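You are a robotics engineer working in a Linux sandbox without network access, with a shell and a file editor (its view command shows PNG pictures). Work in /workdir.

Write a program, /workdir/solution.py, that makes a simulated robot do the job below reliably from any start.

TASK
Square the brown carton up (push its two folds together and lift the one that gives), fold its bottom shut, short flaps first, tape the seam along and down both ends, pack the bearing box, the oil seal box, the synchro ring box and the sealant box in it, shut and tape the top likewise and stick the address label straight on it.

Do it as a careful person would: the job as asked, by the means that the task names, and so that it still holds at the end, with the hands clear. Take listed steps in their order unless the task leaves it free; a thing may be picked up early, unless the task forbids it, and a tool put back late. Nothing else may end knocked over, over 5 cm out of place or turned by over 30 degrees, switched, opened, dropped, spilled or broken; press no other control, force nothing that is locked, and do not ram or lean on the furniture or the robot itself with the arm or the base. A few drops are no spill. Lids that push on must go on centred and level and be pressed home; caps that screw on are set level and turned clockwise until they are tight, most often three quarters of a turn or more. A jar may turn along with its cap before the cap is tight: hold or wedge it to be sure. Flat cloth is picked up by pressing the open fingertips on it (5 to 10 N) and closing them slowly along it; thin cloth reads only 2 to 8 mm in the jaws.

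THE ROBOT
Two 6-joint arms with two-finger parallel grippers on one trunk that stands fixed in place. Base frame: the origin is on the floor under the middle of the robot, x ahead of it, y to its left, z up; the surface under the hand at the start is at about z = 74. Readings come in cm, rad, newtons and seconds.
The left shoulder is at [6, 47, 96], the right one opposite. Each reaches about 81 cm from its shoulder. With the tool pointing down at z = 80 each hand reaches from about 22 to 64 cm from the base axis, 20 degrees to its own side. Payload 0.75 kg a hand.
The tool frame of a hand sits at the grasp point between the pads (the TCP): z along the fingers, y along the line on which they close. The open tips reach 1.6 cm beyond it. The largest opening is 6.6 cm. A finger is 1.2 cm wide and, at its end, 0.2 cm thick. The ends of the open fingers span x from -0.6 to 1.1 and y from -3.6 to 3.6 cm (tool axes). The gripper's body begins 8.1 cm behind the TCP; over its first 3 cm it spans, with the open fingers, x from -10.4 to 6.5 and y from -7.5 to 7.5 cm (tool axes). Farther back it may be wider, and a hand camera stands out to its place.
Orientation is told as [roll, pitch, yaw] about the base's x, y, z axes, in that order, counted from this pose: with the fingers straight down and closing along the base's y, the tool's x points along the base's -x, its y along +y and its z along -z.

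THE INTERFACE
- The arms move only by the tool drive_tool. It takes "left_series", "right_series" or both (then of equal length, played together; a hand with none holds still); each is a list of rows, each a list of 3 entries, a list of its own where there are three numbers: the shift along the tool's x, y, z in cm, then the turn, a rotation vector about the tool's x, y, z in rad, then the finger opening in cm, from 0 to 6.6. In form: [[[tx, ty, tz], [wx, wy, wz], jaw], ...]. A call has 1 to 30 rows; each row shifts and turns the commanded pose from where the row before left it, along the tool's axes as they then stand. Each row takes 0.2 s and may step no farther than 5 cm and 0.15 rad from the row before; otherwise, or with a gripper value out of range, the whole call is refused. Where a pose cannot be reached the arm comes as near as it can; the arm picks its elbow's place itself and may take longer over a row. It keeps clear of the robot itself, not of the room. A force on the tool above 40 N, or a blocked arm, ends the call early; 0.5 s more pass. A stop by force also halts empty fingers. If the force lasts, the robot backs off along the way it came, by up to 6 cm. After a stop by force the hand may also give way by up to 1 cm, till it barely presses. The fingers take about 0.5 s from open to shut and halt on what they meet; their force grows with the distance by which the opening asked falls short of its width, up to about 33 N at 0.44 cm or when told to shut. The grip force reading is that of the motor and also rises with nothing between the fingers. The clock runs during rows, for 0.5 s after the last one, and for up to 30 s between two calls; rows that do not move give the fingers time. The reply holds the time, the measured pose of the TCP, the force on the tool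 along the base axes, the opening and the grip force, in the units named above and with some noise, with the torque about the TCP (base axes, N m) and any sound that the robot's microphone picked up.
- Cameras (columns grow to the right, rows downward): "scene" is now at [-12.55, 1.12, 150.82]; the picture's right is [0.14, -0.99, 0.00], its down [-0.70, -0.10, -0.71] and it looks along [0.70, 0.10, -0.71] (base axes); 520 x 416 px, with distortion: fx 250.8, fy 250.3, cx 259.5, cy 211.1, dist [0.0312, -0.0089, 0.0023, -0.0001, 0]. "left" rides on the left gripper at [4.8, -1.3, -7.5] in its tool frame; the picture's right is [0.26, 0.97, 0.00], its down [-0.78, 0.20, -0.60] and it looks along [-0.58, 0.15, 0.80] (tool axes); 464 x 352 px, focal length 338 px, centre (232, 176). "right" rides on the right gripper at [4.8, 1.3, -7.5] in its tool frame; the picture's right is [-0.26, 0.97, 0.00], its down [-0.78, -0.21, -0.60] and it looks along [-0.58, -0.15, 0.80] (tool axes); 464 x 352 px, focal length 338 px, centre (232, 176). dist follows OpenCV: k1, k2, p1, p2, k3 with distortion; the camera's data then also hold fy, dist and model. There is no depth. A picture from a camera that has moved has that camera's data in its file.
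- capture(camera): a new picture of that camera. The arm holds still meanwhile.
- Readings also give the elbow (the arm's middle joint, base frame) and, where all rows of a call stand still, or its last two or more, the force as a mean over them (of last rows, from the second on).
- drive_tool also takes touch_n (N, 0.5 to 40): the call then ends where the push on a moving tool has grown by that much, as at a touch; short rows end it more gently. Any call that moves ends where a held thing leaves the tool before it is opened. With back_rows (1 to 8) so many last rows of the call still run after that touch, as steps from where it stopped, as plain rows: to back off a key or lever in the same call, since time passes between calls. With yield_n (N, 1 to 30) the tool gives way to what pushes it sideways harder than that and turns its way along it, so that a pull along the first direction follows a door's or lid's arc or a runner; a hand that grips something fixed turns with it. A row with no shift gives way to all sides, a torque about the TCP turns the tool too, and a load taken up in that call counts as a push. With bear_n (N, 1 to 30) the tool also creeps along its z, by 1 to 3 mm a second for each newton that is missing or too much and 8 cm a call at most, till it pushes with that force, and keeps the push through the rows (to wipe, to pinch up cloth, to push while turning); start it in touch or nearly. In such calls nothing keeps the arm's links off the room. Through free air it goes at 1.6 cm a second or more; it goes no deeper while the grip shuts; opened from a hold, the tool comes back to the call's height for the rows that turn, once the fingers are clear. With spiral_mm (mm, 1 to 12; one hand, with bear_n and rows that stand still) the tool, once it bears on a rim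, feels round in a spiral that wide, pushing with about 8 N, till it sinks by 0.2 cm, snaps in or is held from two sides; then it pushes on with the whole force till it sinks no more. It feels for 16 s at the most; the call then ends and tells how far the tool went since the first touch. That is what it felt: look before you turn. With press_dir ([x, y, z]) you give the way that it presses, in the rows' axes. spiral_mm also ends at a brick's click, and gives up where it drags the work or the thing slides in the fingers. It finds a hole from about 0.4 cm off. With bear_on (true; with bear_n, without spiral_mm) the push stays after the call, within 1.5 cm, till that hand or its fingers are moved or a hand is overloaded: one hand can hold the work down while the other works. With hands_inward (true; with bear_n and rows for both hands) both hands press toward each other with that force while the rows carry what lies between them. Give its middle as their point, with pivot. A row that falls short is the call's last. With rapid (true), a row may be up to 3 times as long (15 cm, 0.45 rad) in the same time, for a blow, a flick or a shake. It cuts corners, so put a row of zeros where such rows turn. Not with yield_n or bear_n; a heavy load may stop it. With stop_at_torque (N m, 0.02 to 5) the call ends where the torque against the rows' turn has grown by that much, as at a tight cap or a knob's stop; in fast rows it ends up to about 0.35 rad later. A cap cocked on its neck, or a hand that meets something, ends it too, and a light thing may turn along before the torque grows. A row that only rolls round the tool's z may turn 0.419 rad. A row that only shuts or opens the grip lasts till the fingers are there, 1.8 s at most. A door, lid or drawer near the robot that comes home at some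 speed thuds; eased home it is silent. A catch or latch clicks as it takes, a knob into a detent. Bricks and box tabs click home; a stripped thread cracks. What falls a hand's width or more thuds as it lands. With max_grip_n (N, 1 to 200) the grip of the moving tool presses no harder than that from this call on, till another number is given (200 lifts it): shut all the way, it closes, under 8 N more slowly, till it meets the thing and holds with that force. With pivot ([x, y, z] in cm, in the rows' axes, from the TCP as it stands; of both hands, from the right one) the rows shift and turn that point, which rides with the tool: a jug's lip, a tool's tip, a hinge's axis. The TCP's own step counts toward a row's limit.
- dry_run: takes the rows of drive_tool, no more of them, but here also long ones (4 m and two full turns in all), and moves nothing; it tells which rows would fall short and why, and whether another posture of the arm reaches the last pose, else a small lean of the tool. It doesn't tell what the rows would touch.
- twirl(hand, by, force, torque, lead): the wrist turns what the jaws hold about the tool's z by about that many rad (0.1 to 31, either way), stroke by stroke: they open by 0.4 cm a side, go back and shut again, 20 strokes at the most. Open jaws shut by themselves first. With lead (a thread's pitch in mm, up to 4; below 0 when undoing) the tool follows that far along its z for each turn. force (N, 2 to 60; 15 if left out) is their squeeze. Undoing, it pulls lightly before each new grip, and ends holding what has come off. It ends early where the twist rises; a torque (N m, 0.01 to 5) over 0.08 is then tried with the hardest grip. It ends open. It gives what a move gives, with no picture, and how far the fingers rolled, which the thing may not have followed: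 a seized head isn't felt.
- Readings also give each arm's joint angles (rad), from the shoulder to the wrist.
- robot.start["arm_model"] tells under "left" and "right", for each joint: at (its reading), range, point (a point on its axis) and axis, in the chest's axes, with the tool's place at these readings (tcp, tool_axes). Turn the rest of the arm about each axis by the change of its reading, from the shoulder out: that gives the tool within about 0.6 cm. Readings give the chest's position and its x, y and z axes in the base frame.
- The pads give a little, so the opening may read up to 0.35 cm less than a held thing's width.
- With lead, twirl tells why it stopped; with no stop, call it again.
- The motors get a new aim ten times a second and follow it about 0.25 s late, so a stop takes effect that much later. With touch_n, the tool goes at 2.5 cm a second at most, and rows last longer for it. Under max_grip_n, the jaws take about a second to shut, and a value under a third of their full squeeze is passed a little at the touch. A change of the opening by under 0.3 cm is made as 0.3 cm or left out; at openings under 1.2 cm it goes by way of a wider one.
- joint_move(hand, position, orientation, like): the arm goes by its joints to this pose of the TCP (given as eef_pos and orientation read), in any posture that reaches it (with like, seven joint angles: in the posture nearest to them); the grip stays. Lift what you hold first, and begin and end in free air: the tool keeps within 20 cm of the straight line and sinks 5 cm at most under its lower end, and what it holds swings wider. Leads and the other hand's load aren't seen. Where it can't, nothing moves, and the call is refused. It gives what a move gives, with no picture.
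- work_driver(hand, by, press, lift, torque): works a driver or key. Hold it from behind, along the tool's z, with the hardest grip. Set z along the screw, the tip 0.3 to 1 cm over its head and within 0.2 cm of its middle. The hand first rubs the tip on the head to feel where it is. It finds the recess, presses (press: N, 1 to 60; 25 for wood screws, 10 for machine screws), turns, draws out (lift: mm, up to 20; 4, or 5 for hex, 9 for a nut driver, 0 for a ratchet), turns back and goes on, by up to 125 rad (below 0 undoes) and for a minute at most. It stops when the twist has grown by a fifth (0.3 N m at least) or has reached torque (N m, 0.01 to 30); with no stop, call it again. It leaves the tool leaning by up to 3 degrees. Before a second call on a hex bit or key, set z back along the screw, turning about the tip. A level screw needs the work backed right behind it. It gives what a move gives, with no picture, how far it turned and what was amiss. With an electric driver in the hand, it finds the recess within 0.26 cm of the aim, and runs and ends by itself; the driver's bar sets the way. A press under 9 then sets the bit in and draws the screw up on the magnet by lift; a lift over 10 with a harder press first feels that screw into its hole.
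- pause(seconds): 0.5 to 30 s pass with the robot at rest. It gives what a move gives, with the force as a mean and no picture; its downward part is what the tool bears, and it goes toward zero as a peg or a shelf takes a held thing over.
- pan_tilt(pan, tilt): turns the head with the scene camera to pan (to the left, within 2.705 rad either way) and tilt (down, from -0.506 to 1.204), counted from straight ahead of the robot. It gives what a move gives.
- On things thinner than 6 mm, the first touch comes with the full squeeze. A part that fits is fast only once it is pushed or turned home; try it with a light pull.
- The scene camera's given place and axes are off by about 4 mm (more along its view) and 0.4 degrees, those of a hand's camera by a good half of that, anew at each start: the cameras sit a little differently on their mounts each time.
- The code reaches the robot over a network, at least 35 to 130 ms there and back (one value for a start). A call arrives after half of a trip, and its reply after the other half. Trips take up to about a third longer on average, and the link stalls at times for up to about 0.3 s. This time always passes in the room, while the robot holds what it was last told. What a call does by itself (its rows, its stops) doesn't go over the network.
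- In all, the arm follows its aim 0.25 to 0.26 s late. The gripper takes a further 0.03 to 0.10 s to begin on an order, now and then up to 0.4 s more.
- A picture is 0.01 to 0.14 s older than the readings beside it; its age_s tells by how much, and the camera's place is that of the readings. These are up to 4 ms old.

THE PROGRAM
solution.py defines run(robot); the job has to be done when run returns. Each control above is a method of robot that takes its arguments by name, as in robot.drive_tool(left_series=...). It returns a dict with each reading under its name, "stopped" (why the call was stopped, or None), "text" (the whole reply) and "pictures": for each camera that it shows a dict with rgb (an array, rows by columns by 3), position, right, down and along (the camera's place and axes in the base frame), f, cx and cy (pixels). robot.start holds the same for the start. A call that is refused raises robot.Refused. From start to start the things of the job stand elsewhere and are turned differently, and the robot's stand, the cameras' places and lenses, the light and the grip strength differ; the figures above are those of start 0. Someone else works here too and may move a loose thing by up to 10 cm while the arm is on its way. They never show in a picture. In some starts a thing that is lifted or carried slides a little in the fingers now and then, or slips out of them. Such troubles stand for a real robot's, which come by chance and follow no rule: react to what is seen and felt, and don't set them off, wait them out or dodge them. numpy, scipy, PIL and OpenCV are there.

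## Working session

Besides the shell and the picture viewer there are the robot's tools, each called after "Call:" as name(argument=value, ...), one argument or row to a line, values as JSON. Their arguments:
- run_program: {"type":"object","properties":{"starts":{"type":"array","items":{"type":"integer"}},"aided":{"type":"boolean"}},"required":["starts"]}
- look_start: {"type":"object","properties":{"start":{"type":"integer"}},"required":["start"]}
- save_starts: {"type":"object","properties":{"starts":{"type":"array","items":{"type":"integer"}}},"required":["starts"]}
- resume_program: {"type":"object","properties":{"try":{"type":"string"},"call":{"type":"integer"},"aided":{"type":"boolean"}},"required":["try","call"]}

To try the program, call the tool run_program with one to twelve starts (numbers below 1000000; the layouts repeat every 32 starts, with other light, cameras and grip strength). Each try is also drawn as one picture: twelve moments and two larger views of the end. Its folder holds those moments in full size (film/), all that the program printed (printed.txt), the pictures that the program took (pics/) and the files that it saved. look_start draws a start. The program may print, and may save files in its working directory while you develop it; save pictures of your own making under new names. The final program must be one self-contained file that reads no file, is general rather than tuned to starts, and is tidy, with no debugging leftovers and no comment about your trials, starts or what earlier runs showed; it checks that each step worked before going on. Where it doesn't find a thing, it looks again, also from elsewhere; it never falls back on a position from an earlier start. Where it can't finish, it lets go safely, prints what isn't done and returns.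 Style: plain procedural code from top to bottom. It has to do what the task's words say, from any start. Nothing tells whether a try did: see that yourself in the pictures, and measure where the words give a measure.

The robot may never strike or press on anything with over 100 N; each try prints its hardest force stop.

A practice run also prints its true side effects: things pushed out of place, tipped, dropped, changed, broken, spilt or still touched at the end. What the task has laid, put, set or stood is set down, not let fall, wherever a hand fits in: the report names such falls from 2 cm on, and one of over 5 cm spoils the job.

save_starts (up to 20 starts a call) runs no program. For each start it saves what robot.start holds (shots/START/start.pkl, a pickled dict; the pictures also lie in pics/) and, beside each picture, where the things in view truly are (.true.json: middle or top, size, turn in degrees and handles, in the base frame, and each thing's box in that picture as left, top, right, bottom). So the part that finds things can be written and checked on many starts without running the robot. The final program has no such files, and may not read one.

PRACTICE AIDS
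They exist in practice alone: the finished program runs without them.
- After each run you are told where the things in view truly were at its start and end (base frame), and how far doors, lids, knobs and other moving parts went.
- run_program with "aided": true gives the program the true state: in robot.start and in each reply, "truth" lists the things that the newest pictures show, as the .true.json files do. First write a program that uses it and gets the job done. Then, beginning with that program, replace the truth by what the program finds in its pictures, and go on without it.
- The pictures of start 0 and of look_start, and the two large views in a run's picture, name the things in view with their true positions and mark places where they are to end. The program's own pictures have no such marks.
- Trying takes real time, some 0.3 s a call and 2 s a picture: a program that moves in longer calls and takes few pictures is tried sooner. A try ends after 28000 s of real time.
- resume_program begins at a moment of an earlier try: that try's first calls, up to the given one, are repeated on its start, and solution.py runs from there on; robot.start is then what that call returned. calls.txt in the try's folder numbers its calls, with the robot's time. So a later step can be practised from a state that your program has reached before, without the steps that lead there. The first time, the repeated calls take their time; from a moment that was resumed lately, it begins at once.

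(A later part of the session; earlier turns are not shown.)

```bash
cd /workdir && cat src/b_see.py src/b_things.py
```

```text
# ---------------------------------------------------------------- pictures
# Things are found by fitting models of them, made of flat four-cornered faces, to the edges in a picture.

HEAD_PAN, HEAD_TILT = -0.1, 0.85
# A colour's bounds: weights for log(red / green) and log(green / blue), and the least weighted sum
COLOURS = {'red': ((1, -0.55, 0.25), (1, 0, 0.3)),
           'orange': ((0, 1, 0.6), (1, 0, 0.33)),
           'yellow': ((-1.8, 1, 0.2), (1, 0.1, 0.0)),
           'green': ((-1, 0, 0.12), (0, 1, -0.03)),
           'blue': ((0, -1, 0.16), (-1, 0, 0.05))}


def project(picture, points):
    d = (np.asarray(points) - picture['position']) @ np.array([picture[k] for k in ('right', 'down', 'along')]).T
    x, y = d[..., 0] / np.maximum(d[..., 2], 0.1), d[..., 1] / np.maximum(d[..., 2], 0.1)
    if 'dist' in picture:
        k1, k2, p1, p2, k3 = picture['dist']
        r2 = np.minimum(x * x + y * y, 3.0)
        s = 1 + r2 * (k1 + r2 * (k2 + r2 * k3))
        x, y = x * s + 2 * p1 * x * y + p2 * (r2 + 2 * x * x), y * s + p1 * (r2 + 2 * y * y) + 2 * p2 * x * y
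    return np.stack([picture['cx'] + picture['f'] * x, picture['cy'] + picture.get('fy', picture['f']) * y], -1)


def pixels_per_cm(picture, point):
    return picture['f'] / max(1.0, (point - picture['position']) @ picture['along'])


def sample(image, pixels):
    rows = pixels.astype(np.float32).reshape(-1, pixels.shape[-2], 2)
    return cv2.remap(image, rows, None, cv2.INTER_LINEAR).reshape(pixels.shape[:-1] + image.shape[2:])


def turn_head(pan):
    state['reply'] = state['robot'].pan_tilt(pan=pan, tilt=HEAD_TILT)


def remounted(picture, error):
    """The picture's data with its camera shifted and turned by a small error, given in the camera's axes."""
    axes = np.array([picture[k] for k in ('right', 'down', 'along')])
    right, down, along = Rotation.from_rotvec(error[3:]).as_matrix().T @ axes
    return dict(picture, position=picture['position'] + error[:3] @ axes, right=right, down=down, along=along)


def look(camera='scene'):
    """A new picture, with its colours and its edges. An edge is a vector at twice the angle of its normal."""
    picture = state['robot'].capture(camera=camera)['pictures'][camera]
    picture = remounted(picture, state['camera error'] * (camera == 'scene'))
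    rgb = picture['rgb'] * np.float32(state['white balance'][camera])
    smooth = cv2.GaussianBlur(rgb, (0, 0), 0.7)
    picture['hsv'] = cv2.cvtColor(smooth / 255, cv2.COLOR_RGB2HSV)
    picture['chroma'] = -np.diff(np.log(smooth + 6), axis=2)
    shades = cv2.transform(np.log(rgb + 12), np.float32([[0.33, 0.33, 0.33], [2, -2, 0], [1, 0.5, -1.5]]))
    shades = cv2.GaussianBlur(shades, (0, 0), 0.8)
    gx, gy = (cv2.Sobel(shades, -1, a, 1 - a, scale=1 / 8) for a in (1, 0))
    edges = np.dstack([(gx * gx - gy * gy).sum(2), 2 * (gx * gy).sum(2)])
    strength = np.hypot(edges[..., 0], edges[..., 1])
    edges /= (cv2.dilate(strength, np.ones((3, 3))) + 3 * np.median(strength[::3, ::3]))[..., None]
    picture['clear'] = np.ones(rgb.shape[:2], np.float32)
    if camera == 'scene':
        for hand in HANDS:
            centres, radii = arm_balls(hand, joints(hand))
            for centre, radius in zip(centres[0], radii):
                pixel = tuple(int(a) for a in np.clip(project(picture, centre), -999, 999))
                cv2.circle(picture['clear'], pixel, int(radius * pixels_per_cm(picture, centre) + 0.5), 0, -1)
        dark = (picture['hsv'][..., 1] < 0.2) & (picture['hsv'][..., 2] < 0.6)
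        picture['clear'][cv2.dilate(dark.astype(np.uint8), np.ones((5, 5))) == 0] = 1
    picture['edges'] = {0: edges * picture['clear'][..., None]}
    return picture


def coloured(picture, colour):
    first, second = (picture['chroma'] @ np.float32(bound[:2]) > bound[2] for bound in COLOURS[colour])
    return (first & second).astype(np.uint8)


def whitish(picture):
    hsv = picture['hsv']
    return ((hsv[..., 1] < 0.25) & (hsv[..., 2] > 0.85 * np.percentile(hsv[::2, ::2, 2], 99))).astype(np.uint8)


def cuboid(middle, size):
    """The six faces of an upright box, its top last."""
    square = vec((-1, -1), (1, -1), (1, 1), (-1, 1))
    faces = [np.roll(np.c_[square, [side] * 4], axis, 1) for axis in (1, 2, 0) for side in (-1, 1)]
    return np.asarray(middle) + np.array(faces) * np.asarray(size) / 2


def line(p, q, count):
    """The outline of a straight edge."""
    return np.linspace(p, q, 2 * count + 1)[1::2], np.tile(np.subtract(q, p) / count, (count, 1))


def circle(middle, radius, count=24):
    """The outline of a level circle."""
    angles = np.linspace(0, 2 * np.pi, count, endpoint=False)
    ring = np.stack([np.cos(angles), np.sin(angles), 0 * angles], 1) * radius
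    return middle + ring, np.cross(UP, ring) * 2 * np.pi / count


def joined(outlines):
    return [np.concatenate(part) for part in zip(*outlines)]


def outline(faces, eye, step=1.0):
    """Points along the edges of faces that an eye sees, each with the piece of edge that it stands for."""
    starts, sides = faces.reshape(-1, 3), (np.roll(faces, -1, 1) - faces).reshape(-1, 3)
    _, once = np.unique(np.round(2 * starts + sides, 1) + 0.0, axis=0, return_index=True)
    starts, sides = starts[once], sides[once]
    counts = np.ceil(np.linalg.norm(sides, axis=1) / step).astype(int)
    index = np.repeat(np.arange(len(sides)), counts)
    pieces = sides[index] / counts[index, None]
    points = starts[index] + pieces * (np.arange(len(index)) - (np.cumsum(counts) - counts)[index] + 0.5)[:, None]
    rays = (eye - points) / np.linalg.norm(eye - points, axis=1, keepdims=True)
    a, b = faces[:, 1] - faces[:, 0], faces[:, 3] - faces[:, 0]
    into_face = np.linalg.inv(np.stack([a, b, np.cross(a, b)], 2))
    origin = (points - faces[:, :1]) @ into_face.transpose(0, 2, 1)
    way = rays @ into_face.transpose(0, 2, 1)
    distance = -origin[..., 2] / np.where(np.abs(way[..., 2]) < 1e-9, 1e-9, way[..., 2])
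    hit = origin[..., :2] + distance[..., None] * way[..., :2]
    seen = ~((distance > 0.2) & (np.abs(hit - 0.5).max(2) < 0.5)).any(0)
    return points[seen], pieces[seen]


def rigid(faces, step=1.0):
    return lambda eye: outline(faces, eye, step)


def agreement(picture, points, pieces, blur=0, shifts=np.zeros((1, 3))):
    """For each shift of an outline, how many pixels of it lie on edges; also how many pixels of it are in view."""
    blur = round(2 * blur) / 2 if blur > 0.6 else 0
    if blur not in picture['edges']:
        picture['edges'][blur] = cv2.GaussianBlur(picture['edges'][0], (0, 0), blur)
    pixels = project(picture, points)
    dx, dy = (project(picture, points + pieces) - pixels).T
    length = np.hypot(dx, dy) + 1e-6
    wanted = np.stack([dy * dy - dx * dx, -2 * dx * dy], 1) / length[:, None]
    found = sample(picture['edges'][blur], project(picture, points + shifts[:, None]))
    return found.reshape(len(shifts), -1) @ wanted.ravel(), length @ sample(picture['clear'], pixels) + 1e-6


def fit_place(picture, model, middle, yaw, reach, swing, step=1.0):
    """Slide and turn a model, up to reach and swing from a guess, to where it fits the edges best.
    model(eye) gives its outline in its own axes. Returns the middle, the yaw and the share of outline found."""
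    def search(middle, yaws, reach, step):
        steps = np.arange(-round(reach / step), round(reach / step) + 1) * step
        shifts = np.stack(np.meshgrid(steps, steps, [0.0]), -1).reshape(-1, 3)
        found = []
        for i, angle in enumerate(yaws):
            Q = turn(UP, angle)
            if i == 0 or step == first_step:
                points, pieces = model((picture['position'] - middle) @ Q)
            every = 2 if len(shifts) > 100 else 1
            on_edges, in_view = agreement(picture, middle + points[::every] @ Q.T, pieces[::every] @ Q.T,
                                          0.6 * step * pixels_per_cm(picture, middle), shifts)
            found.append((on_edges.max() / in_view, middle + shifts[on_edges.argmax()], angle))
        return sorted(found, key=lambda entry: -entry[0])

    first_step = step
    radius = np.linalg.norm(level(model(picture['position'] - middle)[0]), axis=1).max()
    count = np.ceil(swing * radius / (1.5 * step))
    results = []
    for share, middle, yaw in search(middle, yaw + np.linspace(-swing, swing, int(2 * count + 1)), reach, step)[:3]:
        for step in first_step * vec(0.45, 0.25, 0.1):
            share, middle, yaw = search(middle, yaw + vec(0, -1.6, 1.6) * step / radius, 2 * step, step)[0]
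        results.append((middle, yaw, share))
    return max(results, key=lambda result: result[2])


def fit_edges(picture, model, guess, spread, blurs):
    """The parameters, within about their spread of a guess, for which the outline model(parameters) lies best on
    the edges; also the share of it that is found."""
    def cost(x, blur):
        on_edges, in_view = agreement(picture, *model(guess + x * spread), blur)
        return 0.003 * x @ x - on_edges[0] / in_view

    x = np.zeros(len(guess))
    for blur in blurs:
        simplex = x + 0.7 * blur / blurs[0] * (np.eye(len(x) + 1)[:, 1:] - 0.3)
        fit = optimize.minimize(cost, x, (blur,), 'Nelder-Mead', options=dict(initial_simplex=simplex, maxfev=60, xatol=0.02))
        x = fit.x
    return guess + x * spread, -fit.fun


def fit_silhouette(picture, rim, corners, guess, spread):
    """The parameters for which the hull of corners(parameters) passes through the rim pixels, and by how many
    pixels it misses them. Spread tells how far each parameter is likely to be from the guess."""
    def misses(parameters):
        pixels = project(picture, corners(parameters))
        hull = pixels[cv2.convexHull(pixels.astype(np.float32), returnPoints=False)[:, 0]]
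        sides = np.roll(hull, -1, 0) - hull
        normals = sides[:, ::-1] * (1, -1) / (np.linalg.norm(sides, axis=1, keepdims=True) + 1e-9)
        return np.r_[(rim @ normals.T - (hull * normals).sum(1)).max(1), 3 * (parameters - guess) / spread]

    parameters = guess
    for loss, scale in (('soft_l1', 5.0), ('cauchy', 1.5)):
        fit = optimize.least_squares(misses, parameters, loss=loss, f_scale=scale, x_scale=spread, max_nfev=15, ftol=1e-3)
        parameters = fit.x
    return parameters, np.median(np.abs(fit.fun))


def patches(picture, mask, z, region, bridge, area):
    """The middles of a mask's patches of about an area, seen on a level plane within a region (x, y, reach).
    Gaps narrower than the bridge don't part a patch."""
    step = 0.3
    steps = np.arange(-region[2], region[2], step)
    grid = np.stack(np.broadcast_arrays(region[0] + steps[:, None], region[1] + steps, z), -1)
    plan = (sample(mask.astype(np.float32), project(picture, grid)) > 0.5).astype(np.uint8)
    count, labels = cv2.connectedComponents(cv2.dilate(plan, np.ones((int(bridge / step) | 1,) * 2)))
    found = []
    for label in np.flatnonzero(np.bincount(labels[plan > 0], minlength=count) > 12):
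        hull = cv2.moments(cv2.convexHull(np.argwhere((labels == label) & (plan > 0)).astype(np.float32)))
        if 0.25 * area < hull['m00'] * step ** 2 < 2.5 * area:
            found.append(grid[0, 0] + step * vec(hull['m10'], hull['m01'], 0) / hull['m00'])
    return found


def share_in(picture, mask, points):
    """The share of points, of those in view, that fall in a mask."""
    pixels = project(picture, points).reshape(-1, 2)
    clear = sample(picture['clear'], pixels)
    return sample(mask.astype(np.float32), pixels) @ clear / (clear.sum() + 1e-6)


def calibrate():
    """Find how the scene camera sits on its mount from where it sees the feet of the robot's own arms."""
    state['camera error'] = np.zeros(6)
    picture = look()
    base = np.array([(x, y, BASE_TOP) for x in range(2, 16) for y in range(-30, 30)])
    grey = np.median(sample(picture['rgb'], project(picture, base)), 0) / BASE_COLOUR
    state['white balance']['scene'] = grey.mean() / grey
    steps = np.arange(-1.8, 1.8, 0.07)
    shifts = np.stack(np.meshgrid(steps, steps, [0.0]), -1).reshape(-1, 3)
    feet, seen = [], []
    for side in (1, -1):
        ends = np.insert(ARM_FOOT.reshape(-1, 2, 2) * (1, side), 2, BASE_TOP, axis=2)
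        points, pieces = joined(line(p, q, 10) for p, q in ends)
        on_edges, in_view = agreement(picture, points, pieces, 1.0, shifts)
        if in_view > 40 and on_edges.max() > 0.25 * in_view:
            feet.append(points.mean(0))
            seen.append(project(picture, feet[-1] + shifts[on_edges.argmax()]))
    if feet:
        spread = vec(0.2, 0.2, 0.3, 0.004, 0.004, 0.004)
        state['camera error'] = optimize.least_squares(
            lambda error: np.r_[(project(remounted(picture, error), feet) - seen).ravel() / 0.35, error / spread],
            np.zeros(6), x_scale=spread).x


def seek(what, finder, free_hands=HANDS):
    """Look for a thing with the scene camera; failing that, take the free hands away and look from other sides."""
    for pan in (None, HEAD_PAN + 0.35, HEAD_PAN - 0.35, HEAD_PAN):
        if pan is not None:
            for hand in free_hands:
                park(hand)
            turn_head(pan)
        found = finder(look())
        if found is not None:
            if pan not in (None, HEAD_PAN):
                turn_head(HEAD_PAN)
            return found
    raise Failed('%s is nowhere to be seen' % what)


# ---------------------------------------------------------------- seeing the carton
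# state['carton'] tells where and how the carton is expected: the place on the table under its middle, its yaw, its
# attitude and its shape. The shape, in degrees, is the angle between the walls, the fold of each of the four upper
# flaps, and the fold of the lower ones.

FLAP_NAMES = ('right', 'far', 'left', 'near')
STANDING = np.eye(3)
LYING = np.array([[1.0, 0, 0], [0, 0, -1], [0, 1, 0]])
ON_END = np.array([[0.0, 0, -1], [0, 1, 0], [1, 0, 0]])


def carton_faces(carton):
    """The walls and flaps, each wall followed by its two flaps, around the carton's place and along its yaw."""
    a, b = (LENGTH + CARD) * heading(0), WIDTH * heading(np.radians(carton['walls'])) + vec(0, CARD, 0)
    corners = np.array([-a - b, a - b, a + b, b - a]) / 2
    faces = []
    for i, name in enumerate(FLAP_NAMES):
        p, q = corners[i], corners[(i + 1) % 4]
        along, height = unit(q - p), HEIGHT / 2 - CARD * (i % 2)
        faces.append([p - height * UP, q - height * UP, q + height * UP, p + height * UP])
        for end, angle in ((1, np.radians(carton[name])), (-1, np.radians(carton['lower']))):
            hinge = np.array([p + 0.3 * along, q - 0.3 * along]) + end * (height + CARD / 2 * np.sin(angle)) * UP
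            width = FLAP * (end * np.cos(angle) * UP + np.sin(angle) * vec(-along[1], along[0], 0))
            faces.append([hinge[0], hinge[1], hinge[1] + width, hinge[0] + width])
    faces = np.array(faces) @ carton['attitude'].T
    return faces + (0.1 - faces[..., 2].min()) * UP


def fit_carton(picture, carton, ranges, reach, swing):
    """Fit the carton's place and yaw, and those angles of its shape that have ranges to be sought in."""
    def merit(trial):
        faces = trial['place'] + carton_faces(trial) @ turn(UP, trial['yaw']).T
        on_edges, in_view = agreement(picture, *outline(faces, picture['position'], 1.5))
        return on_edges[0] - 0.2 * in_view

    for step in (1.0, 0.5):
        place, yaw, share = fit_place(picture, rigid(carton_faces(carton), 1.5), carton['place'], carton['yaw'],
                                      reach, swing, step)
        carton = dict(carton, place=place, yaw=yaw, share=share)
        for name, (low, high) in ranges.items():
            angles = np.arange(low, high + 1, 3.0) if step == 1 else np.clip(carton[name] + vec(-3, -1.5, 0, 1.5, 3), low, high)
            carton = max((dict(carton, **{name: angle}) for angle in angles), key=merit)
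        reach, swing = 1.0, 0.04
    return carton


def find_carton(picture, ranges, reach=11.0, swing=0.45):
    """The carton as expected, or moved by up to reach and swing; or None."""
    expected = state['carton']
    guesses = [expected]
    if 'walls' in ranges:
        guesses += [dict(expected, walls=angle) for angle in np.arange(ranges['walls'][0] + 2, ranges['walls'][1], 16)
                    if abs(angle - expected['walls']) > 10]
    best = fit_carton(picture, expected, ranges, 2.0, 0.08)
    for guess in guesses:
        if best['share'] > 0.38 and guess is not expected:
            break
        best = max(best, fit_carton(picture, guess, ranges, reach, swing), key=lambda fit: fit['share'] + 0.02 * (fit is best))
    #D saw(best, ranges)
    return best if best['share'] > 0.27 else None


def note_carton(carton):
    state['carton'] = carton
    corners, Q = carton_faces(carton).reshape(-1, 3), turn(UP, carton['yaw'])
    state['obstacles']['carton'] = (carton['place'] + Q @ (corners.max(0) + corners.min(0)) / 2, Q, np.ptp(corners, axis=0) + 1)


def expect_carton(**changes):
    note_carton(dict(state['carton'], **changes))


def see_carton(free_hands=(), **ranges):
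    note_carton(seek('the carton', lambda picture: find_carton(picture, ranges), free_hands))


def confirm_carton():
    """Look once more before touching the carton, as someone may have moved it meanwhile."""
    before = state['carton']
    see_carton()
    if np.linalg.norm(state['carton']['place'] - before['place']) + 10 * abs(state['carton']['yaw'] - before['yaw']) > 1.5:
        raise Again('the carton has been moved')
    note_carton(before)


def carton_pose():
    """The middle of the carton's walls, and the level direction of its yaw."""
    carton = state['carton']
    return carton['place'] + carton_faces(carton)[::3, :, 2].mean() * UP, heading(carton['yaw'])


# ---------------------------------------------------------------- seeing the other things

# For each box: its colour and size, where it goes along the carton, and how high what it lies on there is
BOXES = {'bearing box': ('blue', (5.2, 5.2, 2.2), -6.3, 0.0),
         'oil seal box': ('yellow', (5.5, 5.5, 2.0), 0.0, 0.0),
         'synchro ring box': ('green', (5.6, 5.6, 3.0), 6.5, 0.0),
         'sealant box': ('red', (11.5, 3.4, 2.8), -3.0, 2.2)}
BOARD = (20.0, 26.0, 0.9)
LABEL_LENGTH, LABEL_WIDTH, FEEDER = 11.4, 7.6, (11.8, 12.0, 7.5)
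# The tape gun's frame has its origin in the roller, x from the handle toward the roller and z along the roller.
ROLLER_RADIUS, GUN_HALF_WIDTH = 1.2, 2.9
HANDLE = cuboid((-22.8, 3.3, 0), (13.4, 2.2, 3.1))
ROLL = vec(-10.7, 6.05, 0)


def find_box(picture, name, region, floor=TABLE + BOARD[2]):
    """The middle of a box's top and its yaw, or None."""
    colour, size = BOXES[name][:2]
    mask = coloured(picture, colour)
    with_print = mask | cv2.dilate(mask, np.ones((9, 9))) & (picture['hsv'][..., 1] < 0.18)
    found = []
    for spot in patches(picture, mask, floor + size[2] / 2, region, 3.6, 45):
        spot = (patches(picture, with_print, spot[2], (*spot[:2], size[0] / 2 + 3), 3.6, 45) + [spot])[0]
        middle, yaw, share = fit_place(picture, rigid(cuboid(size[2] / 2 * UP, size)), level(spot) + floor * UP, 0.0, 0.3,
                                       np.pi / (4 if size[0] == size[1] else 2), 0.3)
        inside, around = (middle + outline(cuboid(size[2] / 2 * UP, np.add(size, margin)), picture['position'] - middle)[0]
                          @ turn(UP, yaw).T for margin in (-0.8, 4.0))
        found.append((share + share_in(picture, with_print, inside) - 2 * share_in(picture, mask, around),
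                      middle + size[2] * UP, yaw))
    best = max(found, key=lambda entry: entry[0], default=(0,))
    #D if DBGV: print(name, [(round(f[0],2), f[1][:2].round()) for f in found])
    return best[1:] if best[0] > 0.35 else None


def find_board(picture, tops):
    """The board that the boxes lie on."""
    middle = level(np.mean(tops, 0)) + TABLE * UP
    return fit_place(picture, rigid(cuboid(BOARD[2] / 2 * UP, BOARD)[-1:]), middle, 0.0, 3.0, np.pi / 2)[:2]


def find_gun(picture, region):
    """The roller's middle and the axes of the gun as it lies on the table, or None."""
    def model(eye):
        return joined((outline(HANDLE - ROLL, eye), circle(2.65 * UP, 5.35), circle(2.65 * UP, 3.6),
                       circle(2.65 * UP - ROLL, ROLLER_RADIUS, 8)))

    red, orange = coloured(picture, 'red'), coloured(picture, 'orange')
    for hub in patches(picture, red, TABLE + 5.5, region, 0, 40):
        if share_in(picture, orange, circle(hub, 4.5)[0]) > 0.5:
            middle, yaw, share = fit_place(picture, model, level(hub) + (TABLE + GUN_HALF_WIDTH) * UP, 0.0, 2.0, 0.9, 0.7)
            G = turn(UP, yaw)
            #D if DBGV: print('gun', share, share_in(picture, red, middle + (0.8 * HANDLE[-1] + 0.2 * HANDLE[-1].mean(0) - ROLL) @ G.T))
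            if share > 0.25:
                return middle - G @ ROLL, G
    return None


def grip_on_gun(hold):
    """The hand's pose in the gun's frame. A hold is the TCP's distance from the roller, and how far the handle at
    the TCP and the roller lie beyond the TCP along the fingers."""
    swing = np.arcsin(np.clip((hold[2] - hold[1]) / hold[0], -0.9, 0.9))
    return vec(-hold[0], 3.3, hold[1]), (turn((0, 1, 0), swing) @ POINTING_DOWN).T


def held_gun(hold):
    """The roller's middle and the gun's axes for a hold, as the right hand stands."""
    (p, R), (grip, axes) = measured('right'), grip_on_gun(hold)
    G = R @ axes.T
    return p - G @ grip, G


def fit_hold(picture, points, pieces, hold, spread, blurs):
    """Fit a hold, and the gun's twist between the pads, to a picture of an outline of the gun."""
    p, R = measured('right')

    def model(trial):
        grip, axes = grip_on_gun(trial)
        G = R @ turn(UP, trial[3]) @ axes.T
        return p + (points - grip) @ G.T, pieces @ G.T

    found, share = fit_edges(picture, model, np.r_[hold, 0.0], spread, blurs)
    return found[:3], share


def see_handle(hold):
    """The hold on the gun as the hand's camera sees it, and the share of the handle's outline that is found."""
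    corners = [vec(-16.1, 3.3 + side * 1.05, 1.5) for side in (-1, 1)]
    edges = joined([line(*corners, 12)] + [line(corner - vec(7, 0, 0), corner, 20) for corner in corners])
    return fit_hold(look('right'), *edges, hold, vec(0.7, 0.7, 2.0, 0.04), (10, 4, 1.5))


def see_held_gun(hold):
    """The hold on the gun as the scene camera sees it, edge on, and the share of its outline that is found."""
    picture = look()
    roller, G = held_gun(hold)
    edges = [outline(HANDLE, (picture['position'] - roller) @ G), line((0.8, -0.9, -2.4), (0.8, -0.9, 2.4), 8)]
    for side in (-2.4, 2.4):
        edges += [line((0, -1.2, side), (-6, 1, side), 8), line((-7, 2, side), (-13, 1, side), 8)]
    return max((fit_hold(picture, *joined(edges), hold + vec(0, 0, aside), vec(0.8, 0.8, 1.5, 0.002), (2.5, 1.0))
                for aside in (-2.5, 0, 2.5)), key=lambda fit: fit[1])


def see_box_closely(hand, name, top, yaw):
    """The middle of a box's top and its yaw as a hand's camera sees it from close by, or None."""
    picture = look(hand)
    colour, size = BOXES[name][:2]
    body = cuboid(-size[2] / 2 * UP, size)[-2:].reshape(-1, 3)
    corners = lambda place, margin=0.0: place[:3] + (body + margin * level(np.sign(body))) @ turn(UP, place[3]).T
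    near = np.zeros(picture['rgb'].shape[:2], np.uint8)
    cv2.fillConvexPoly(near, cv2.convexHull(project(picture, corners(np.r_[top, yaw], 2.5)).astype(np.int32)), 1)
    mask = cv2.morphologyEx(coloured(picture, colour) & near, cv2.MORPH_OPEN, np.ones((5, 5)))
    if mask.sum() < 3 * pixels_per_cm(picture, top) ** 2:
        return None
    cv2.fillConvexPoly(near, cv2.convexHull(cv2.findNonZero(mask)), 2)
    rim = np.argwhere((near == 2) & ndimage.binary_dilation(near < 2) & (cv2.dilate(mask, np.ones((5, 5))) > 0))[::4, ::-1]
    place, miss = fit_silhouette(picture, rim, corners, np.r_[top, yaw], vec(2, 2, 0.5, 0.3))
    #D if DBGV: print('close', name, place - np.r_[top, yaw], 'miss %.1f' % miss, len(rim))
    return (place[:3], place[3]) if miss < 4 else None


def find_label(picture, z, region, yaw=0.0):
    """The middle of the label, lying level at a height, and the direction of its length; or None."""
    white, face = whitish(picture), cuboid((0, 0, 0), (LABEL_LENGTH, LABEL_WIDTH, 0))[-1:]
    found = []
    for spot in patches(picture, white, z, region, 1.2, 86):
        middle, angle, share = fit_place(picture, rigid(face, 0.7), spot, yaw, 2.0, 0.7, 0.5)
        inside, around = (middle + outline(face * scale, picture['position'])[0] @ turn(UP, angle).T for scale in (0.85, 1.3))
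        found.append((share + share_in(picture, white, inside) - 2 * share_in(picture, white, around), middle, heading(angle)))
    best = max(found, key=lambda entry: entry[0], default=(0,))
    #D if DBGV: print('label', [(round(f[0],2), f[1][:2].round()) for f in found])
    return best[1:] if best[0] > 0.7 else None


def see_gun(free_hands=HANDS):
    roller, G = state['gun'] = seek('the tape gun', lambda picture: find_gun(picture, (50, -48, 30)), free_hands)
    state['obstacles']['gun'] = (roller + G @ vec(-7.4, 5.1, 0), G, (17.2, 12.6, 2 * GUN_HALF_WIDTH))
    state['obstacles']['handle'] = (roller + G @ HANDLE.mean((0, 1)), G, np.ptp(HANDLE, axis=(0, 1)))


def see_label():
    middle, along = state['label'] = seek('the label', lambda picture: find_label(picture, TABLE + FEEDER[2], (63, 6, 28)))
    state['obstacles']['feeder'] = (middle + 2.6 * along - FEEDER[2] / 2 * UP, turn(UP, bearing(along)), FEEDER)


def loose_box(picture, name):
    """The middle of a box's top and its yaw, on the board or on the table; or None."""
    found = find_box(picture, name, (44, 6, 38))
    if found and 'board' in state['obstacles'] and plan_distance(found[0], 'board') > 1:
        found = find_box(picture, name, (*found[0][:2], 10), TABLE)
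    inside = found and np.abs((found[0] - state['carton']['place']) @ turn(UP, state['carton']['yaw']))[:2] < (12, 8.5)
    return None if found is None or inside.all() else found


def see_box(name):
    return seek('the ' + name, lambda picture: loose_box(picture, name))


def survey():
    """Take the arms out of view and find everything."""
    for hand in HANDS:
        park(hand)
    turn_head(HEAD_PAN)
    calibrate()
    state['carton'] = dict.fromkeys(FLAP_NAMES + ('lower',), 0.0)
    state['carton'].update(walls=2.0, attitude=LYING, place=vec(43, -22, TABLE), yaw=-1.5)
    note_carton(seek('the carton', lambda picture: find_carton(picture, {}, 20.0, 0.75)))
    see_gun()
    see_label()
    picture = look()
    tops = [(loose_box(picture, name) or see_box(name))[0] for name in BOXES]
    middle, yaw = find_board(picture, tops)
    state['obstacles']['board'] = (middle + 2 * UP, turn(UP, yaw), BOARD[:2] + (4.0,))
    #D print('gun', state['obstacles']['gun'][0], 'label', state['label'][0], 'board', middle, np.degrees(yaw).round())
```

```bash
cd /workdir && cat src/c_open.py src/d_flaps.py
```

```text
# ---------------------------------------------------------------- squaring the carton up
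# The tube lies on a long wall. A is the fold at its left end, u points from A along that wall, and the
# short walls stand at the wall angle; the other fold, C, is the upper right corner.

HOOK = 5.0
NEIGHBOURS = ('board', 'feeder', 'gun', 'handle')


def tube_pose(aside=0.0):
    """A point of fold A, so far aside from its middle; also u and the wall angle."""
    carton = state['carton']
    u, angle = heading(carton['yaw']), np.radians(carton['walls'])
    return carton['place'] - (LENGTH + WIDTH * np.cos(angle)) / 2 * u + aside * np.cross(UP, u), u, angle


def tube_corner(A, u, angle):
    return A + (LENGTH + WIDTH * np.cos(angle)) * u + (CARD + WIDTH * np.sin(angle)) * UP


def expect_tube(shift, degrees):
    A, u, _ = tube_pose()
    expect_carton(place=level(A + tube_corner(A, u, np.radians(degrees))) / 2 + shift * u + TABLE * UP, walls=degrees)


def backstop(point, u, tilt=0.33):
    """The left hand, shut, with the front edge of its tips over a point; it leans aside where its reach needs that."""
    poses = [tip_at(point - 0.6 * u, turn(u, lean) @ tilted(u, tilt + lean / 5), 0.0) for lean in np.arange(0, 0.5, 0.05)]
    return next((pose for pose in poses if slack('left', *pose[:2]) > 0.05), poses[-1])


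def hook(point, u, tilt=0.3, finger=1):
    """The right hand, open along the tube, with its outer (1) or inner (-1) fingertip at a point."""
    R = frame(-UP * np.cos(tilt) - u * np.sin(tilt), -u)
    return tip_at(point + finger * HOOK / 2 * R[:, 1], R, HOOK)


def best_room():
    """The shift of the flat carton, and the line to push along, that leave both hands most room at the folds.
    The right arm pushes hard enough only close to its shoulder."""
    A, u, _ = tube_pose()
    v, span = np.cross(UP, u), LENGTH + WIDTH
    shifts = np.array([(x, y, 0) for x in np.arange(-14, 12.1, 0.5) for y in np.arange(-14, 14.1, 0.5)])
    rim = shifts[:, None] + [A + a * span * u + b * 12.6 * v for a in np.linspace(0, 1, 9) for b in np.linspace(-1, 1, 7)]
    from_shoulder = lambda hand, points: np.linalg.norm(level(points - SHOULDER[hand]), axis=1)
    ways = []
    for aside in (0.0, -3.5, 3.5):
        fold = A + shifts + aside * v
        room = np.min([plan_distance(rim, *NEIGHBOURS).min(1) + 0.5, rim[..., 0].min(1) - 18.5, 70 - rim[..., 0].max(1),
                       rim[..., 0].mean(1) - 35, 59.5 - from_shoulder('left', fold - 7 * u - 4 * v),
                       0.4 * (47 - from_shoulder('right', fold + span * u)),
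                       plan_distance(fold - 2 * u, *NEIGHBOURS), plan_distance(fold + (span + 5) * u, 'gun', 'handle')], 0)
        merit = np.minimum(room, 2.0) - 0.03 * np.linalg.norm(shifts, axis=1) - 0.5 * shifts.any(1) - 0.03 * abs(aside)
        ways.append((merit.max(), aside, merit.argmax()))
    #D print('room', [(round(w[0], 1), w[1], shifts[w[2]][:2]) for w in ways])
    return shifts[max(ways)[2]], max(ways)[1]


def make_room():
    """Slide the flat carton, with the right fingertips on it, to where it is best opened; returns the line to push along."""
    for _ in range(3):
        shift, aside = best_room()
        if np.linalg.norm(shift) < 1.1:
            break
        A, u, _ = tube_pose()
        p, R = tip_at(A + 18.5 * u + 1.2 * UP, frame(-UP, -u))
        p, R = max(((p, turn(UP, angle) @ R) for angle in (0, np.pi / 2, -np.pi / 2)), key=lambda pose: slack('right', *pose))
        travel('right', (p + 6 * UP, R, HOOK))
        p = p + feel_table('right', (p, R)) * UP
        move(4, right=(p + shift * (1 + 1.2 / np.linalg.norm(shift)) - 0.8 * UP, R))
        #D brief('dragged by %s' % shift, 'right'); rep('', 'right')
        restart('right', measured('right'))
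        move(right=shifted('right', 8 * UP))
        expect_carton(place=state['carton']['place'] + shift)
        see_carton(HANDS)
    return aside


def hook_tip():
    return tip('right') - HOOK / 2 * measured('right')[1][:, 1]


def squeeze(A, C, u, height, tilt):
    """Push the folds together, with the edge of each fingertip as high as its crease, and lift the right fold.
    Tells whether the walls have parted, which brings the folds closer."""
    move(6, left=backstop(A - 0.35 * UP, u, tilt))
    up = height + 0.3
    for _ in range(6):
        move(5, right=[hook(C + out * u + up * UP, u) for out in (2.2, -0.9)])
        miss = (hook_tip() - C)[2] - height
        #D print('   touch', ((hook_tip() - C) @ u).round(2), ((hook_tip() - C)[2]).round(2))
        if abs(miss) < 0.09:
            break
        up -= 0.85 * miss
    spans = []
    for lift, push in ((0.0, 3.5), (1.0, 5.0), (2.5, 5.0), (4.5, 5.0), (7.8, 4.5)):
        pose = hook(C + ((hook_tip() - C) @ u - push) * u + (up + lift) * UP, u)
        if move(3, right=pose):
            move(3, right=pose)
        spans.append(np.linalg.norm(hook_tip() - tip('left')))
        #D brief('  lift %.1f span %.2f' % (lift, spans[-1]))
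        if spans[0] < LENGTH + WIDTH - 2 or spans[0] - spans[-1] > 1 + 0.3 * lift:
            return False
    return spans[1] - spans[-1] > 0.5


def pry(A, u, aside):
    """Squeeze the flat carton at one height after another, till it opens."""
    table = TABLE + feel_table('right', hook(level(tube_corner(*tube_pose(aside))) + TABLE * UP + 1.5 * u, u))
    for height, tilt in ((0.85, 0.33), (0.75, 0.4), (0.97, 0.33), (0.8, 0.26), (0.65, 0.48)):
        C = level(tube_corner(*tube_pose(aside))) + table * UP
        if squeeze(A, C, u, height, tilt):
            return
        move(6, right=[hook(C - 2.5 * u + 1.6 * UP, u), hook(C + 2 * u + 2.0 * UP, u)])
        see_carton()
    raise Again('the folds do not part')


def raise_tube(A, u, degrees):
    """Swing the walls on past upright, the left hand backing fold A and shoving the tube clear of the board."""
    shove = max(s for s in np.arange(0, 13.0) if s == 0 or slack('left', *backstop(A + (s + 2.4) * u, u, 0.5)[:2]) > 0.03)
    #D print('shove', shove)
    for least, push, share in ((42, 3, 0), (55, 1.5, 0), (58, 1, 0.5), (64, 0.5, 1), (77, 0.5, 1), (90, 0.5, 1), (102, 0.5, 1)):
        angle, fold = np.radians(max(least, degrees)), A + shove * share * u
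        high = least > 50
        on_wall = fold + 2.5 * high * (np.cos(angle) * u + np.sin(angle) * UP) + 0.6 * u
        poses = dict(left=backstop(on_wall, u, np.interp(least, (42, 55, 77), (0.33, 0.55, 0.85))),
                     right=hook(tube_corner(level(fold) + TABLE * UP, u, angle) - push * u - 0.6 * UP, u))
        if move(6, **poses):
            move(4, **poses)
        correct('right', [u], 0.5)
        correct('left', [] if high else [UP], 0.5)
        #D brief('raise %.0f' % least, *HANDS)
    expect_tube((tip('left') - tube_pose()[0]) @ u + 1.2, 105)
    see_carton(walls=(2, 135))
    need(state['carton']['walls'] > 90, 'the carton does not rise')


def crease_tube(aside):
    """Press the tube over to its stop, so that it springs back square."""
    A, u, angle = tube_pose(aside)
    on_top = lambda a, depth, tilt=-0.12: hook(tube_corner(A, u, a) - (HOOK + 0.3) * u + (CARD - depth) * UP, u, tilt, -1)
    move(4, right=on_top(angle + 0.1, 0.8, 0.15))
    #D brief('pressed', *HANDS)
    move(8, left=[shifted('left', up * UP - back * u) for up, back in ((3.5, 4), (15, 16), (24, 24))])
    move(6, right=[on_top(a, 0.8) for a in np.linspace(angle + 0.1, np.radians(130), 4)[1:]])
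    for degrees in (133, 136, 139, 142):
        height = tip('right')[2]
        stopped = move(6, right=on_top(np.radians(degrees), 0.8))
        #D brief('over %d' % degrees, 'right')
        if stopped or height - tip('right')[2] < 0.2 and degrees > 133:
            break
    move(6, right=[on_top(a, d) for a, d in zip(np.radians([130, 120, 110, 100, 92]), (0.6, 0.5, 0.3, 0, -0.5))])
    move(8, right=shifted('right', 7 * UP))
    #D brief('free')
    expect_tube(3.0, 86)


def square_up():
    see_carton(HANDS, walls=(2, 110))
    flat = state['carton']['walls'] < 12
    aside = make_room() if flat else 0.0
    A, u, angle = tube_pose(aside)
    C = tube_corner(A, u, angle)
    travel('left', backstop(A - 0.9 * u + 6 * UP, u))
    travel('right', hook(C + 1.5 * u + 5 * UP, u))
    confirm_carton()
    A = A - 0.6 * u + feel_table('left', backstop(A - 0.9 * u, u)) * UP
    if flat:
        pry(A, u, aside)
    else:
        steer('right', [hook(C + 1.5 * u - depth * UP, u) for depth in (0.0, 0.8)])
    raise_tube(A + (tip('left') - A) @ u * u + 0.6 * u, u, np.degrees(angle))
    crease_tube(aside)
    see_carton(HANDS, walls=(2, 110))
    need(state['carton']['walls'] > 70, 'the carton springs back')


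# ---------------------------------------------------------------- standing the carton up and turning it over
# A standing carton is given by its middle and by f, the level direction of its length, away from the robot.

WORK_YAW = 0.06


def free_place(y=-11.0):
    """The place nearest to a wanted y where the carton stands clear of the board, the feeder and the tape gun."""
    places = np.array([(42.0, y + d, TABLE) for d in sorted(np.arange(-20, 20, 0.5), key=abs)])
    rim = np.array([(x, y, 0) for x in np.arange(-12, 13, 2) for y in (-8, 0, 8)] + [(x, y, 0) for x in (16, 20) for y in (-3, 3)])
    room = plan_distance(places[:, None] + rim, *NEIGHBOURS).min(1)
    return places[np.minimum(room, 2.5).argmax()]


def pinch_flap(pose, approach, opening=5.0):
    """Come up to a flap's edge with the right hand and take hold of it."""
    p, R = pose
    travel('right', (p + approach, R, opening))
    confirm_carton()
    steer('right', [(p + 0.7 * approach, R), pose])
    set_jaw('right', 0)
    #D rep('pinch', 'right')


def lower_carton():
    """Let the carton, which hangs in the right hand about 1.5 cm over the table, down till it stands, and let go."""
    correct('right')
    p, R = state['goal']['right']
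    feel_table('right', (p - 1.5 * UP, R), (0.8,))
    #D brief('down', 'right')
    set_jaw('right', 4.0)
    move(right=shifted('right', 7 * UP))


def stand_up():
    """Take the square tube by its upper bottom flap and stand it on its top flaps at the work place."""
    see_carton(HANDS, walls=(60, 110))
    A, u, angle = tube_pose()
    v, tilt = np.cross(UP, u), 1.3
    reach = HEIGHT / 2 + FLAP
    grip = (WIDTH * np.sin(angle) + 1.5 * CARD) * UP + WIDTH * np.cos(angle) * u - (2 * reach - 1.9) * v
    edge = A + LENGTH / 2 * u + reach * v
    R = tilted(v, tilt, -np.pi / 2)
    pinch_flap((edge + grip, R), -6.5 * R[:, 2])
    place, route = free_place(), []
    turning = place - vec(1, 7, 0)
    for share in np.linspace(0, 1, 7)[1:]:
        pivot = edge + share * (turning - (WIDTH / 2 + CARD) * v - edge) + 1.5 * min(1, 2 * share) * UP
        route.append((pivot + turn(-u, share * np.pi / 2) @ grip, tilted(v, tilt * (1 - share), -np.pi / 2)))
    p, R = route[-1]
    for share in np.linspace(0, 1, 7)[1:]:
        Q = turn(UP, min(1, 1.2 * share) * (WORK_YAW - np.pi / 2 - bearing(v)))
        route.append((turning + share ** 4 * (place - turning) + Q @ (p - turning), Q @ R))
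    move(10, right=route)
    lower_carton()
    expect_carton(attitude=STANDING, place=place, yaw=WORK_YAW, walls=90)
    see_carton(HANDS, walls=(72, 108))


def clamping(hand, middle, f, out, ahead, up, roll):
    """An open hand, level, with its fingertips so far out from a long wall of the standing carton."""
    toward = -SIDE[hand] * np.cross(UP, f)
    R = frame(toward, np.cross(UP, toward)) @ turn(UP, -SIDE[hand] * np.radians(roll)) @ turn((0, 1, 0), 0.07)
    return tip_at(middle + (1.3 + up) * UP + (ahead - 3.3) * f - (WIDTH / 2 + CARD + out) * toward, R, OPEN)


def tip_on_end():
    """Lift the carton between both hands and set it on its far end, with the open top toward the robot."""
    def both(speed, *place):
        move(speed, **{hand: clamping(hand, middle, f, *place) for hand in HANDS})
        for hand in HANDS:
            correct(hand, [np.cross(UP, f)], 0.7)
        #D brief(str(place), *HANDS)

    see_carton(HANDS)
    middle, f = carton_pose()
    ahead = np.clip(49.5 - middle[0], 5, 10)
    for hand in HANDS:
        travel(hand, clamping(hand, middle, f, 4, 0, 6, 0))
    confirm_carton()
    both(10, 3, 0, 0, 0)
    both(10, 0.3, 0, 0, 0)
    state['trim']['left'][:3] -= 1.5 * f
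    state['trim']['right'][:3] -= 0.7 * f
    both(5, -3, 0, 0, 0)
    for place in ((0, 4, 0), (0, 8, 0), (ahead / 2, 8, 45), (ahead, 6, 90)):
        both(8, -3, *place)
    for up in (2, -0.3, -1.0):
        both(5, -3, ahead, up, 90)
    for hand in HANDS:
        state['trim'][hand] *= 0.5
    both(5, 0, ahead, 0, 90)
    both(8, 4, ahead, 1.5, 90)
    both(12, 4, ahead, 16, 90)
    expect_carton(attitude=ON_END, place=state['carton']['place'] + (ahead - 4) * f, lower=90, **dict.fromkeys(FLAP_NAMES, 0))
    see_carton(HANDS)


def set_upright():
    """Take the carton, which stands on its end, by its right flap and roll it on to its bottom."""
    see_carton(HANDS)
    middle, f = carton_pose()
    n, place = np.cross(UP, f), free_place(-21)
    R = tilted(f, 1.22)
    grip = middle - (HEIGHT / 2 + FLAP - 1.9) * f - (WIDTH + CARD) / 2 * n
    pinch_flap((grip, R), -7 * R[:, 2])
    edge = level(middle) + (HEIGHT / 2 + CARD) * f + TABLE * UP
    route = []
    for share in np.linspace(0, 1, 7)[1:]:
        Q = turn(UP, -share * bearing(f)) @ turn(n, share * np.pi / 2)
        pivot = edge + share * (place - (LENGTH / 2 + CARD) * heading(0) - edge) + 1.5 * min(1, 3 * share) * UP
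        route.append((pivot + Q @ (grip - edge), Q @ R))
    move(10, right=route)
    lower_carton()
    expect_carton(attitude=STANDING, place=place, yaw=0.0)
    see_carton(HANDS)


def slide_to_work_place():
    """Take the open carton by its right flap and slide it to where both hands reach it well."""
    see_carton(HANDS, left=(-40, 10), right=(-40, 10))
    middle, f = carton_pose()
    place, R = free_place(), tilted(f, 0.0)
    upright = -(WIDTH + CARD) / 2 * np.cross(UP, f) + (HEIGHT / 2 + FLAP - 3.0) * UP
    pinch_flap((middle + upright + 5 * np.sin(np.radians(state['carton']['right'])) * np.cross(UP, f), R), 8 * UP, OPEN)
    Q = turn(UP, WORK_YAW - bearing(f))
    steer('right', [(level(place) + middle[2] * UP + Q @ upright, Q @ R)] * 2, 6)
    set_jaw('right', 4.0)
    move(right=shifted('right', 8 * UP))
    expect_carton(place=place, yaw=WORK_YAW)
    see_carton(HANDS, left=(-40, 10), right=(-40, 10))
    need(np.linalg.norm(state['carton']['place'] - place) < 2.5 and abs(state['carton']['yaw'] - WORK_YAW) < 0.09,
         'the carton has not come to the work place')


# ---------------------------------------------------------------- folding the flaps

def on_long_flap(hand, middle, f, degrees, press, along, lead=2.2, radius=FLAP):
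    """Shut fingers lying over a long flap's edge (or, with no lead, on its face) at a fold angle."""
    out, angle = SIDE[hand] * np.cross(UP, f), np.radians(degrees)
    R = tilted(-out, 1.1)
    edge = (middle + along * f + (WIDTH / 2 - radius * np.sin(angle) + CARD * np.cos(angle)) * out
            + (HEIGHT / 2 + radius * np.cos(angle) + CARD * np.sin(angle) - press) * UP)
    return tip_at(edge + lead * (R[:, 2] - 0.3 * R[:, 0]) - 0.6 * R[:, 0], R, 0.0)


def crease_short_flap(name):
    """Push a short flap far in, so that it springs back only part of the way; the left hand pins the carton."""
    middle, f = carton_pose()
    end = 1 if name == 'far' else -1
    pin = lambda press: on_long_flap('left', middle, f, state['carton']['left'], press, -6.5 * end, 1.6)
    hinge = middle + end * LENGTH / 2 * f + (HEIGHT / 2 - CARD) * UP
    R = tilted(end * f, 0.45, end * np.pi / 2)
    at = lambda inward, up: tip_at(hinge - end * inward * f + up * UP, R, 0.0)
    travel('left', pin(-4.5))
    travel('right', at(-2, 10.2))
    confirm_carton()
    steer('left', [pin(-2.5), pin(-1.2)])
    move(5, left=pin(1.8))
    steer('right', [at(-2, 9.3), at(-2, 8.3)], 12)
    move(8, right=[at(*p) for p in ((-1.8, 6.6), (0, 6), (1.5, 5.0), (3, 3.6), (4.1, 1.6), (4.4, 0), (4.2, -1.8), (3.8, -3.8))])
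    #D brief('deep', *HANDS)
    move(right=at(4.3, 13))
    move(left=pin(-4.5))
    expect_carton(**{name: 60})


def tuck_short_flaps():
    """Hold both short flaps down with the open right hand while the left folds its long flap over them."""
    middle, f = carton_pose()
    start = state['carton']['left']
    R = tilted(f, 0.62, np.pi / 2)
    top = middle + HEIGHT / 2 * UP
    holding = lambda up, far: tip_at(top + far * f - 3 * np.cross(UP, f) + up * UP - 3.45 * R[:, 1], R, OPEN)
    left = lambda degrees, press: on_long_flap('left', middle, f, degrees, press, 6.5, 1.6 + degrees / 150)
    travel('left', left(start, -4.5))
    travel('right', holding(12, 5.7))
    confirm_carton()
    steer('left', [left(start, -2.5), left(start, -1.2)])
    move(5, left=left(start, 1.8))
    steer('right', [holding(8, 5.7), holding(5, 5.7)])
    steer('right', [holding(1.5, 5.4), holding(-0.3, 5.2), holding(-0.3, 5.2)], 5)
    #D brief('hold', *HANDS)
    move(5, left=[left(a, 2) for a in np.linspace(start, 50, 5)[1:]])
    #D brief('left', *HANDS)
    move(8, right=holding(16, 5))
    move(5, left=[pose for pose in (left(a, 2) for a in (65, 73, 80, 85, 90)) if slack('left', *pose[:2]) > 0.02] or left(55, 2))
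    #D brief('down', *HANDS)
    move(8, left=[left(70, 0), left(55, -2), left(45, -5)])
    expect_carton(left=42, far=87, near=84)


def close_long_flaps():
    """Fold the right long flap, then the left one, whose finger ends holding both."""
    middle, f = carton_pose()
    start = state['carton']['right']
    left = lambda degrees, press: on_long_flap('left', middle, f, degrees, press, -4, 1.9)
    right = lambda degrees, press, *face: on_long_flap('right', middle, f, degrees, press, 4, *face)
    travel('right', right(start, -5))
    steer('left', [left(42, -4), left(42, -2)])
    steer('right', [right(start, -3), right(start, -1.5)])
    move(5, left=[left(42, 1), left(50, 2)], right=[right(start, 0), right(start, 1.5)])
    move(5, right=[right(a, 2) for a in np.linspace(start, 90, 7)[1:]])
    #D brief('right', *HANDS)
    move(8, right=[right(70, 0), right(55, -2), right(50, -4.5), right(47, -4, 0, 5.7)])
    move(5, right=[right(a, press, 0, 5.7) for a, press in ((47, 0.5), (60, 1.2), (75, 1.5), (90, 1.5))])
    #D brief('face', *HANDS)
    move(5, left=[left(a, press) for a, press in ((60, 2), (75, 2.5), (90, 4))])
    #D brief('both', *HANDS)
    move(8, right=right(90, -8, 0, 5))
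    bear_down('left', left(90, -0.3))
    #D brief('held', 'left')
    expect_carton(left=88, right=88, far=90, near=90)


def fold_flaps():
    """Shut the upper flaps, the short ones first; the left hand stays on the long ones."""
    ranges = {'left': (-40, 60), 'right': (-40, 60), 'far': (-15, 90), 'near': (-15, 90)}
    see_carton(HANDS, **ranges)
    if state['carton']['left'] < 25:
        for name in ('far', 'near'):
            if state['carton'][name] < 45:
                crease_short_flap(name)
                see_carton(HANDS, **ranges)
                need(state['carton'][name] > 45, 'the %s short flap does not stay folded' % name)
        tuck_short_flaps()
        see_carton(HANDS, **ranges)
    need(state['carton']['left'] > 25 and min(state['carton']['far'], state['carton']['near']) > 70,
         'the short flaps do not stay under the long one')
    close_long_flaps()
    see_carton(right=(30, 90))
    need(state['carton']['right'] > 70, 'the long flaps do not stay shut')
    expect_carton(right=88)
```

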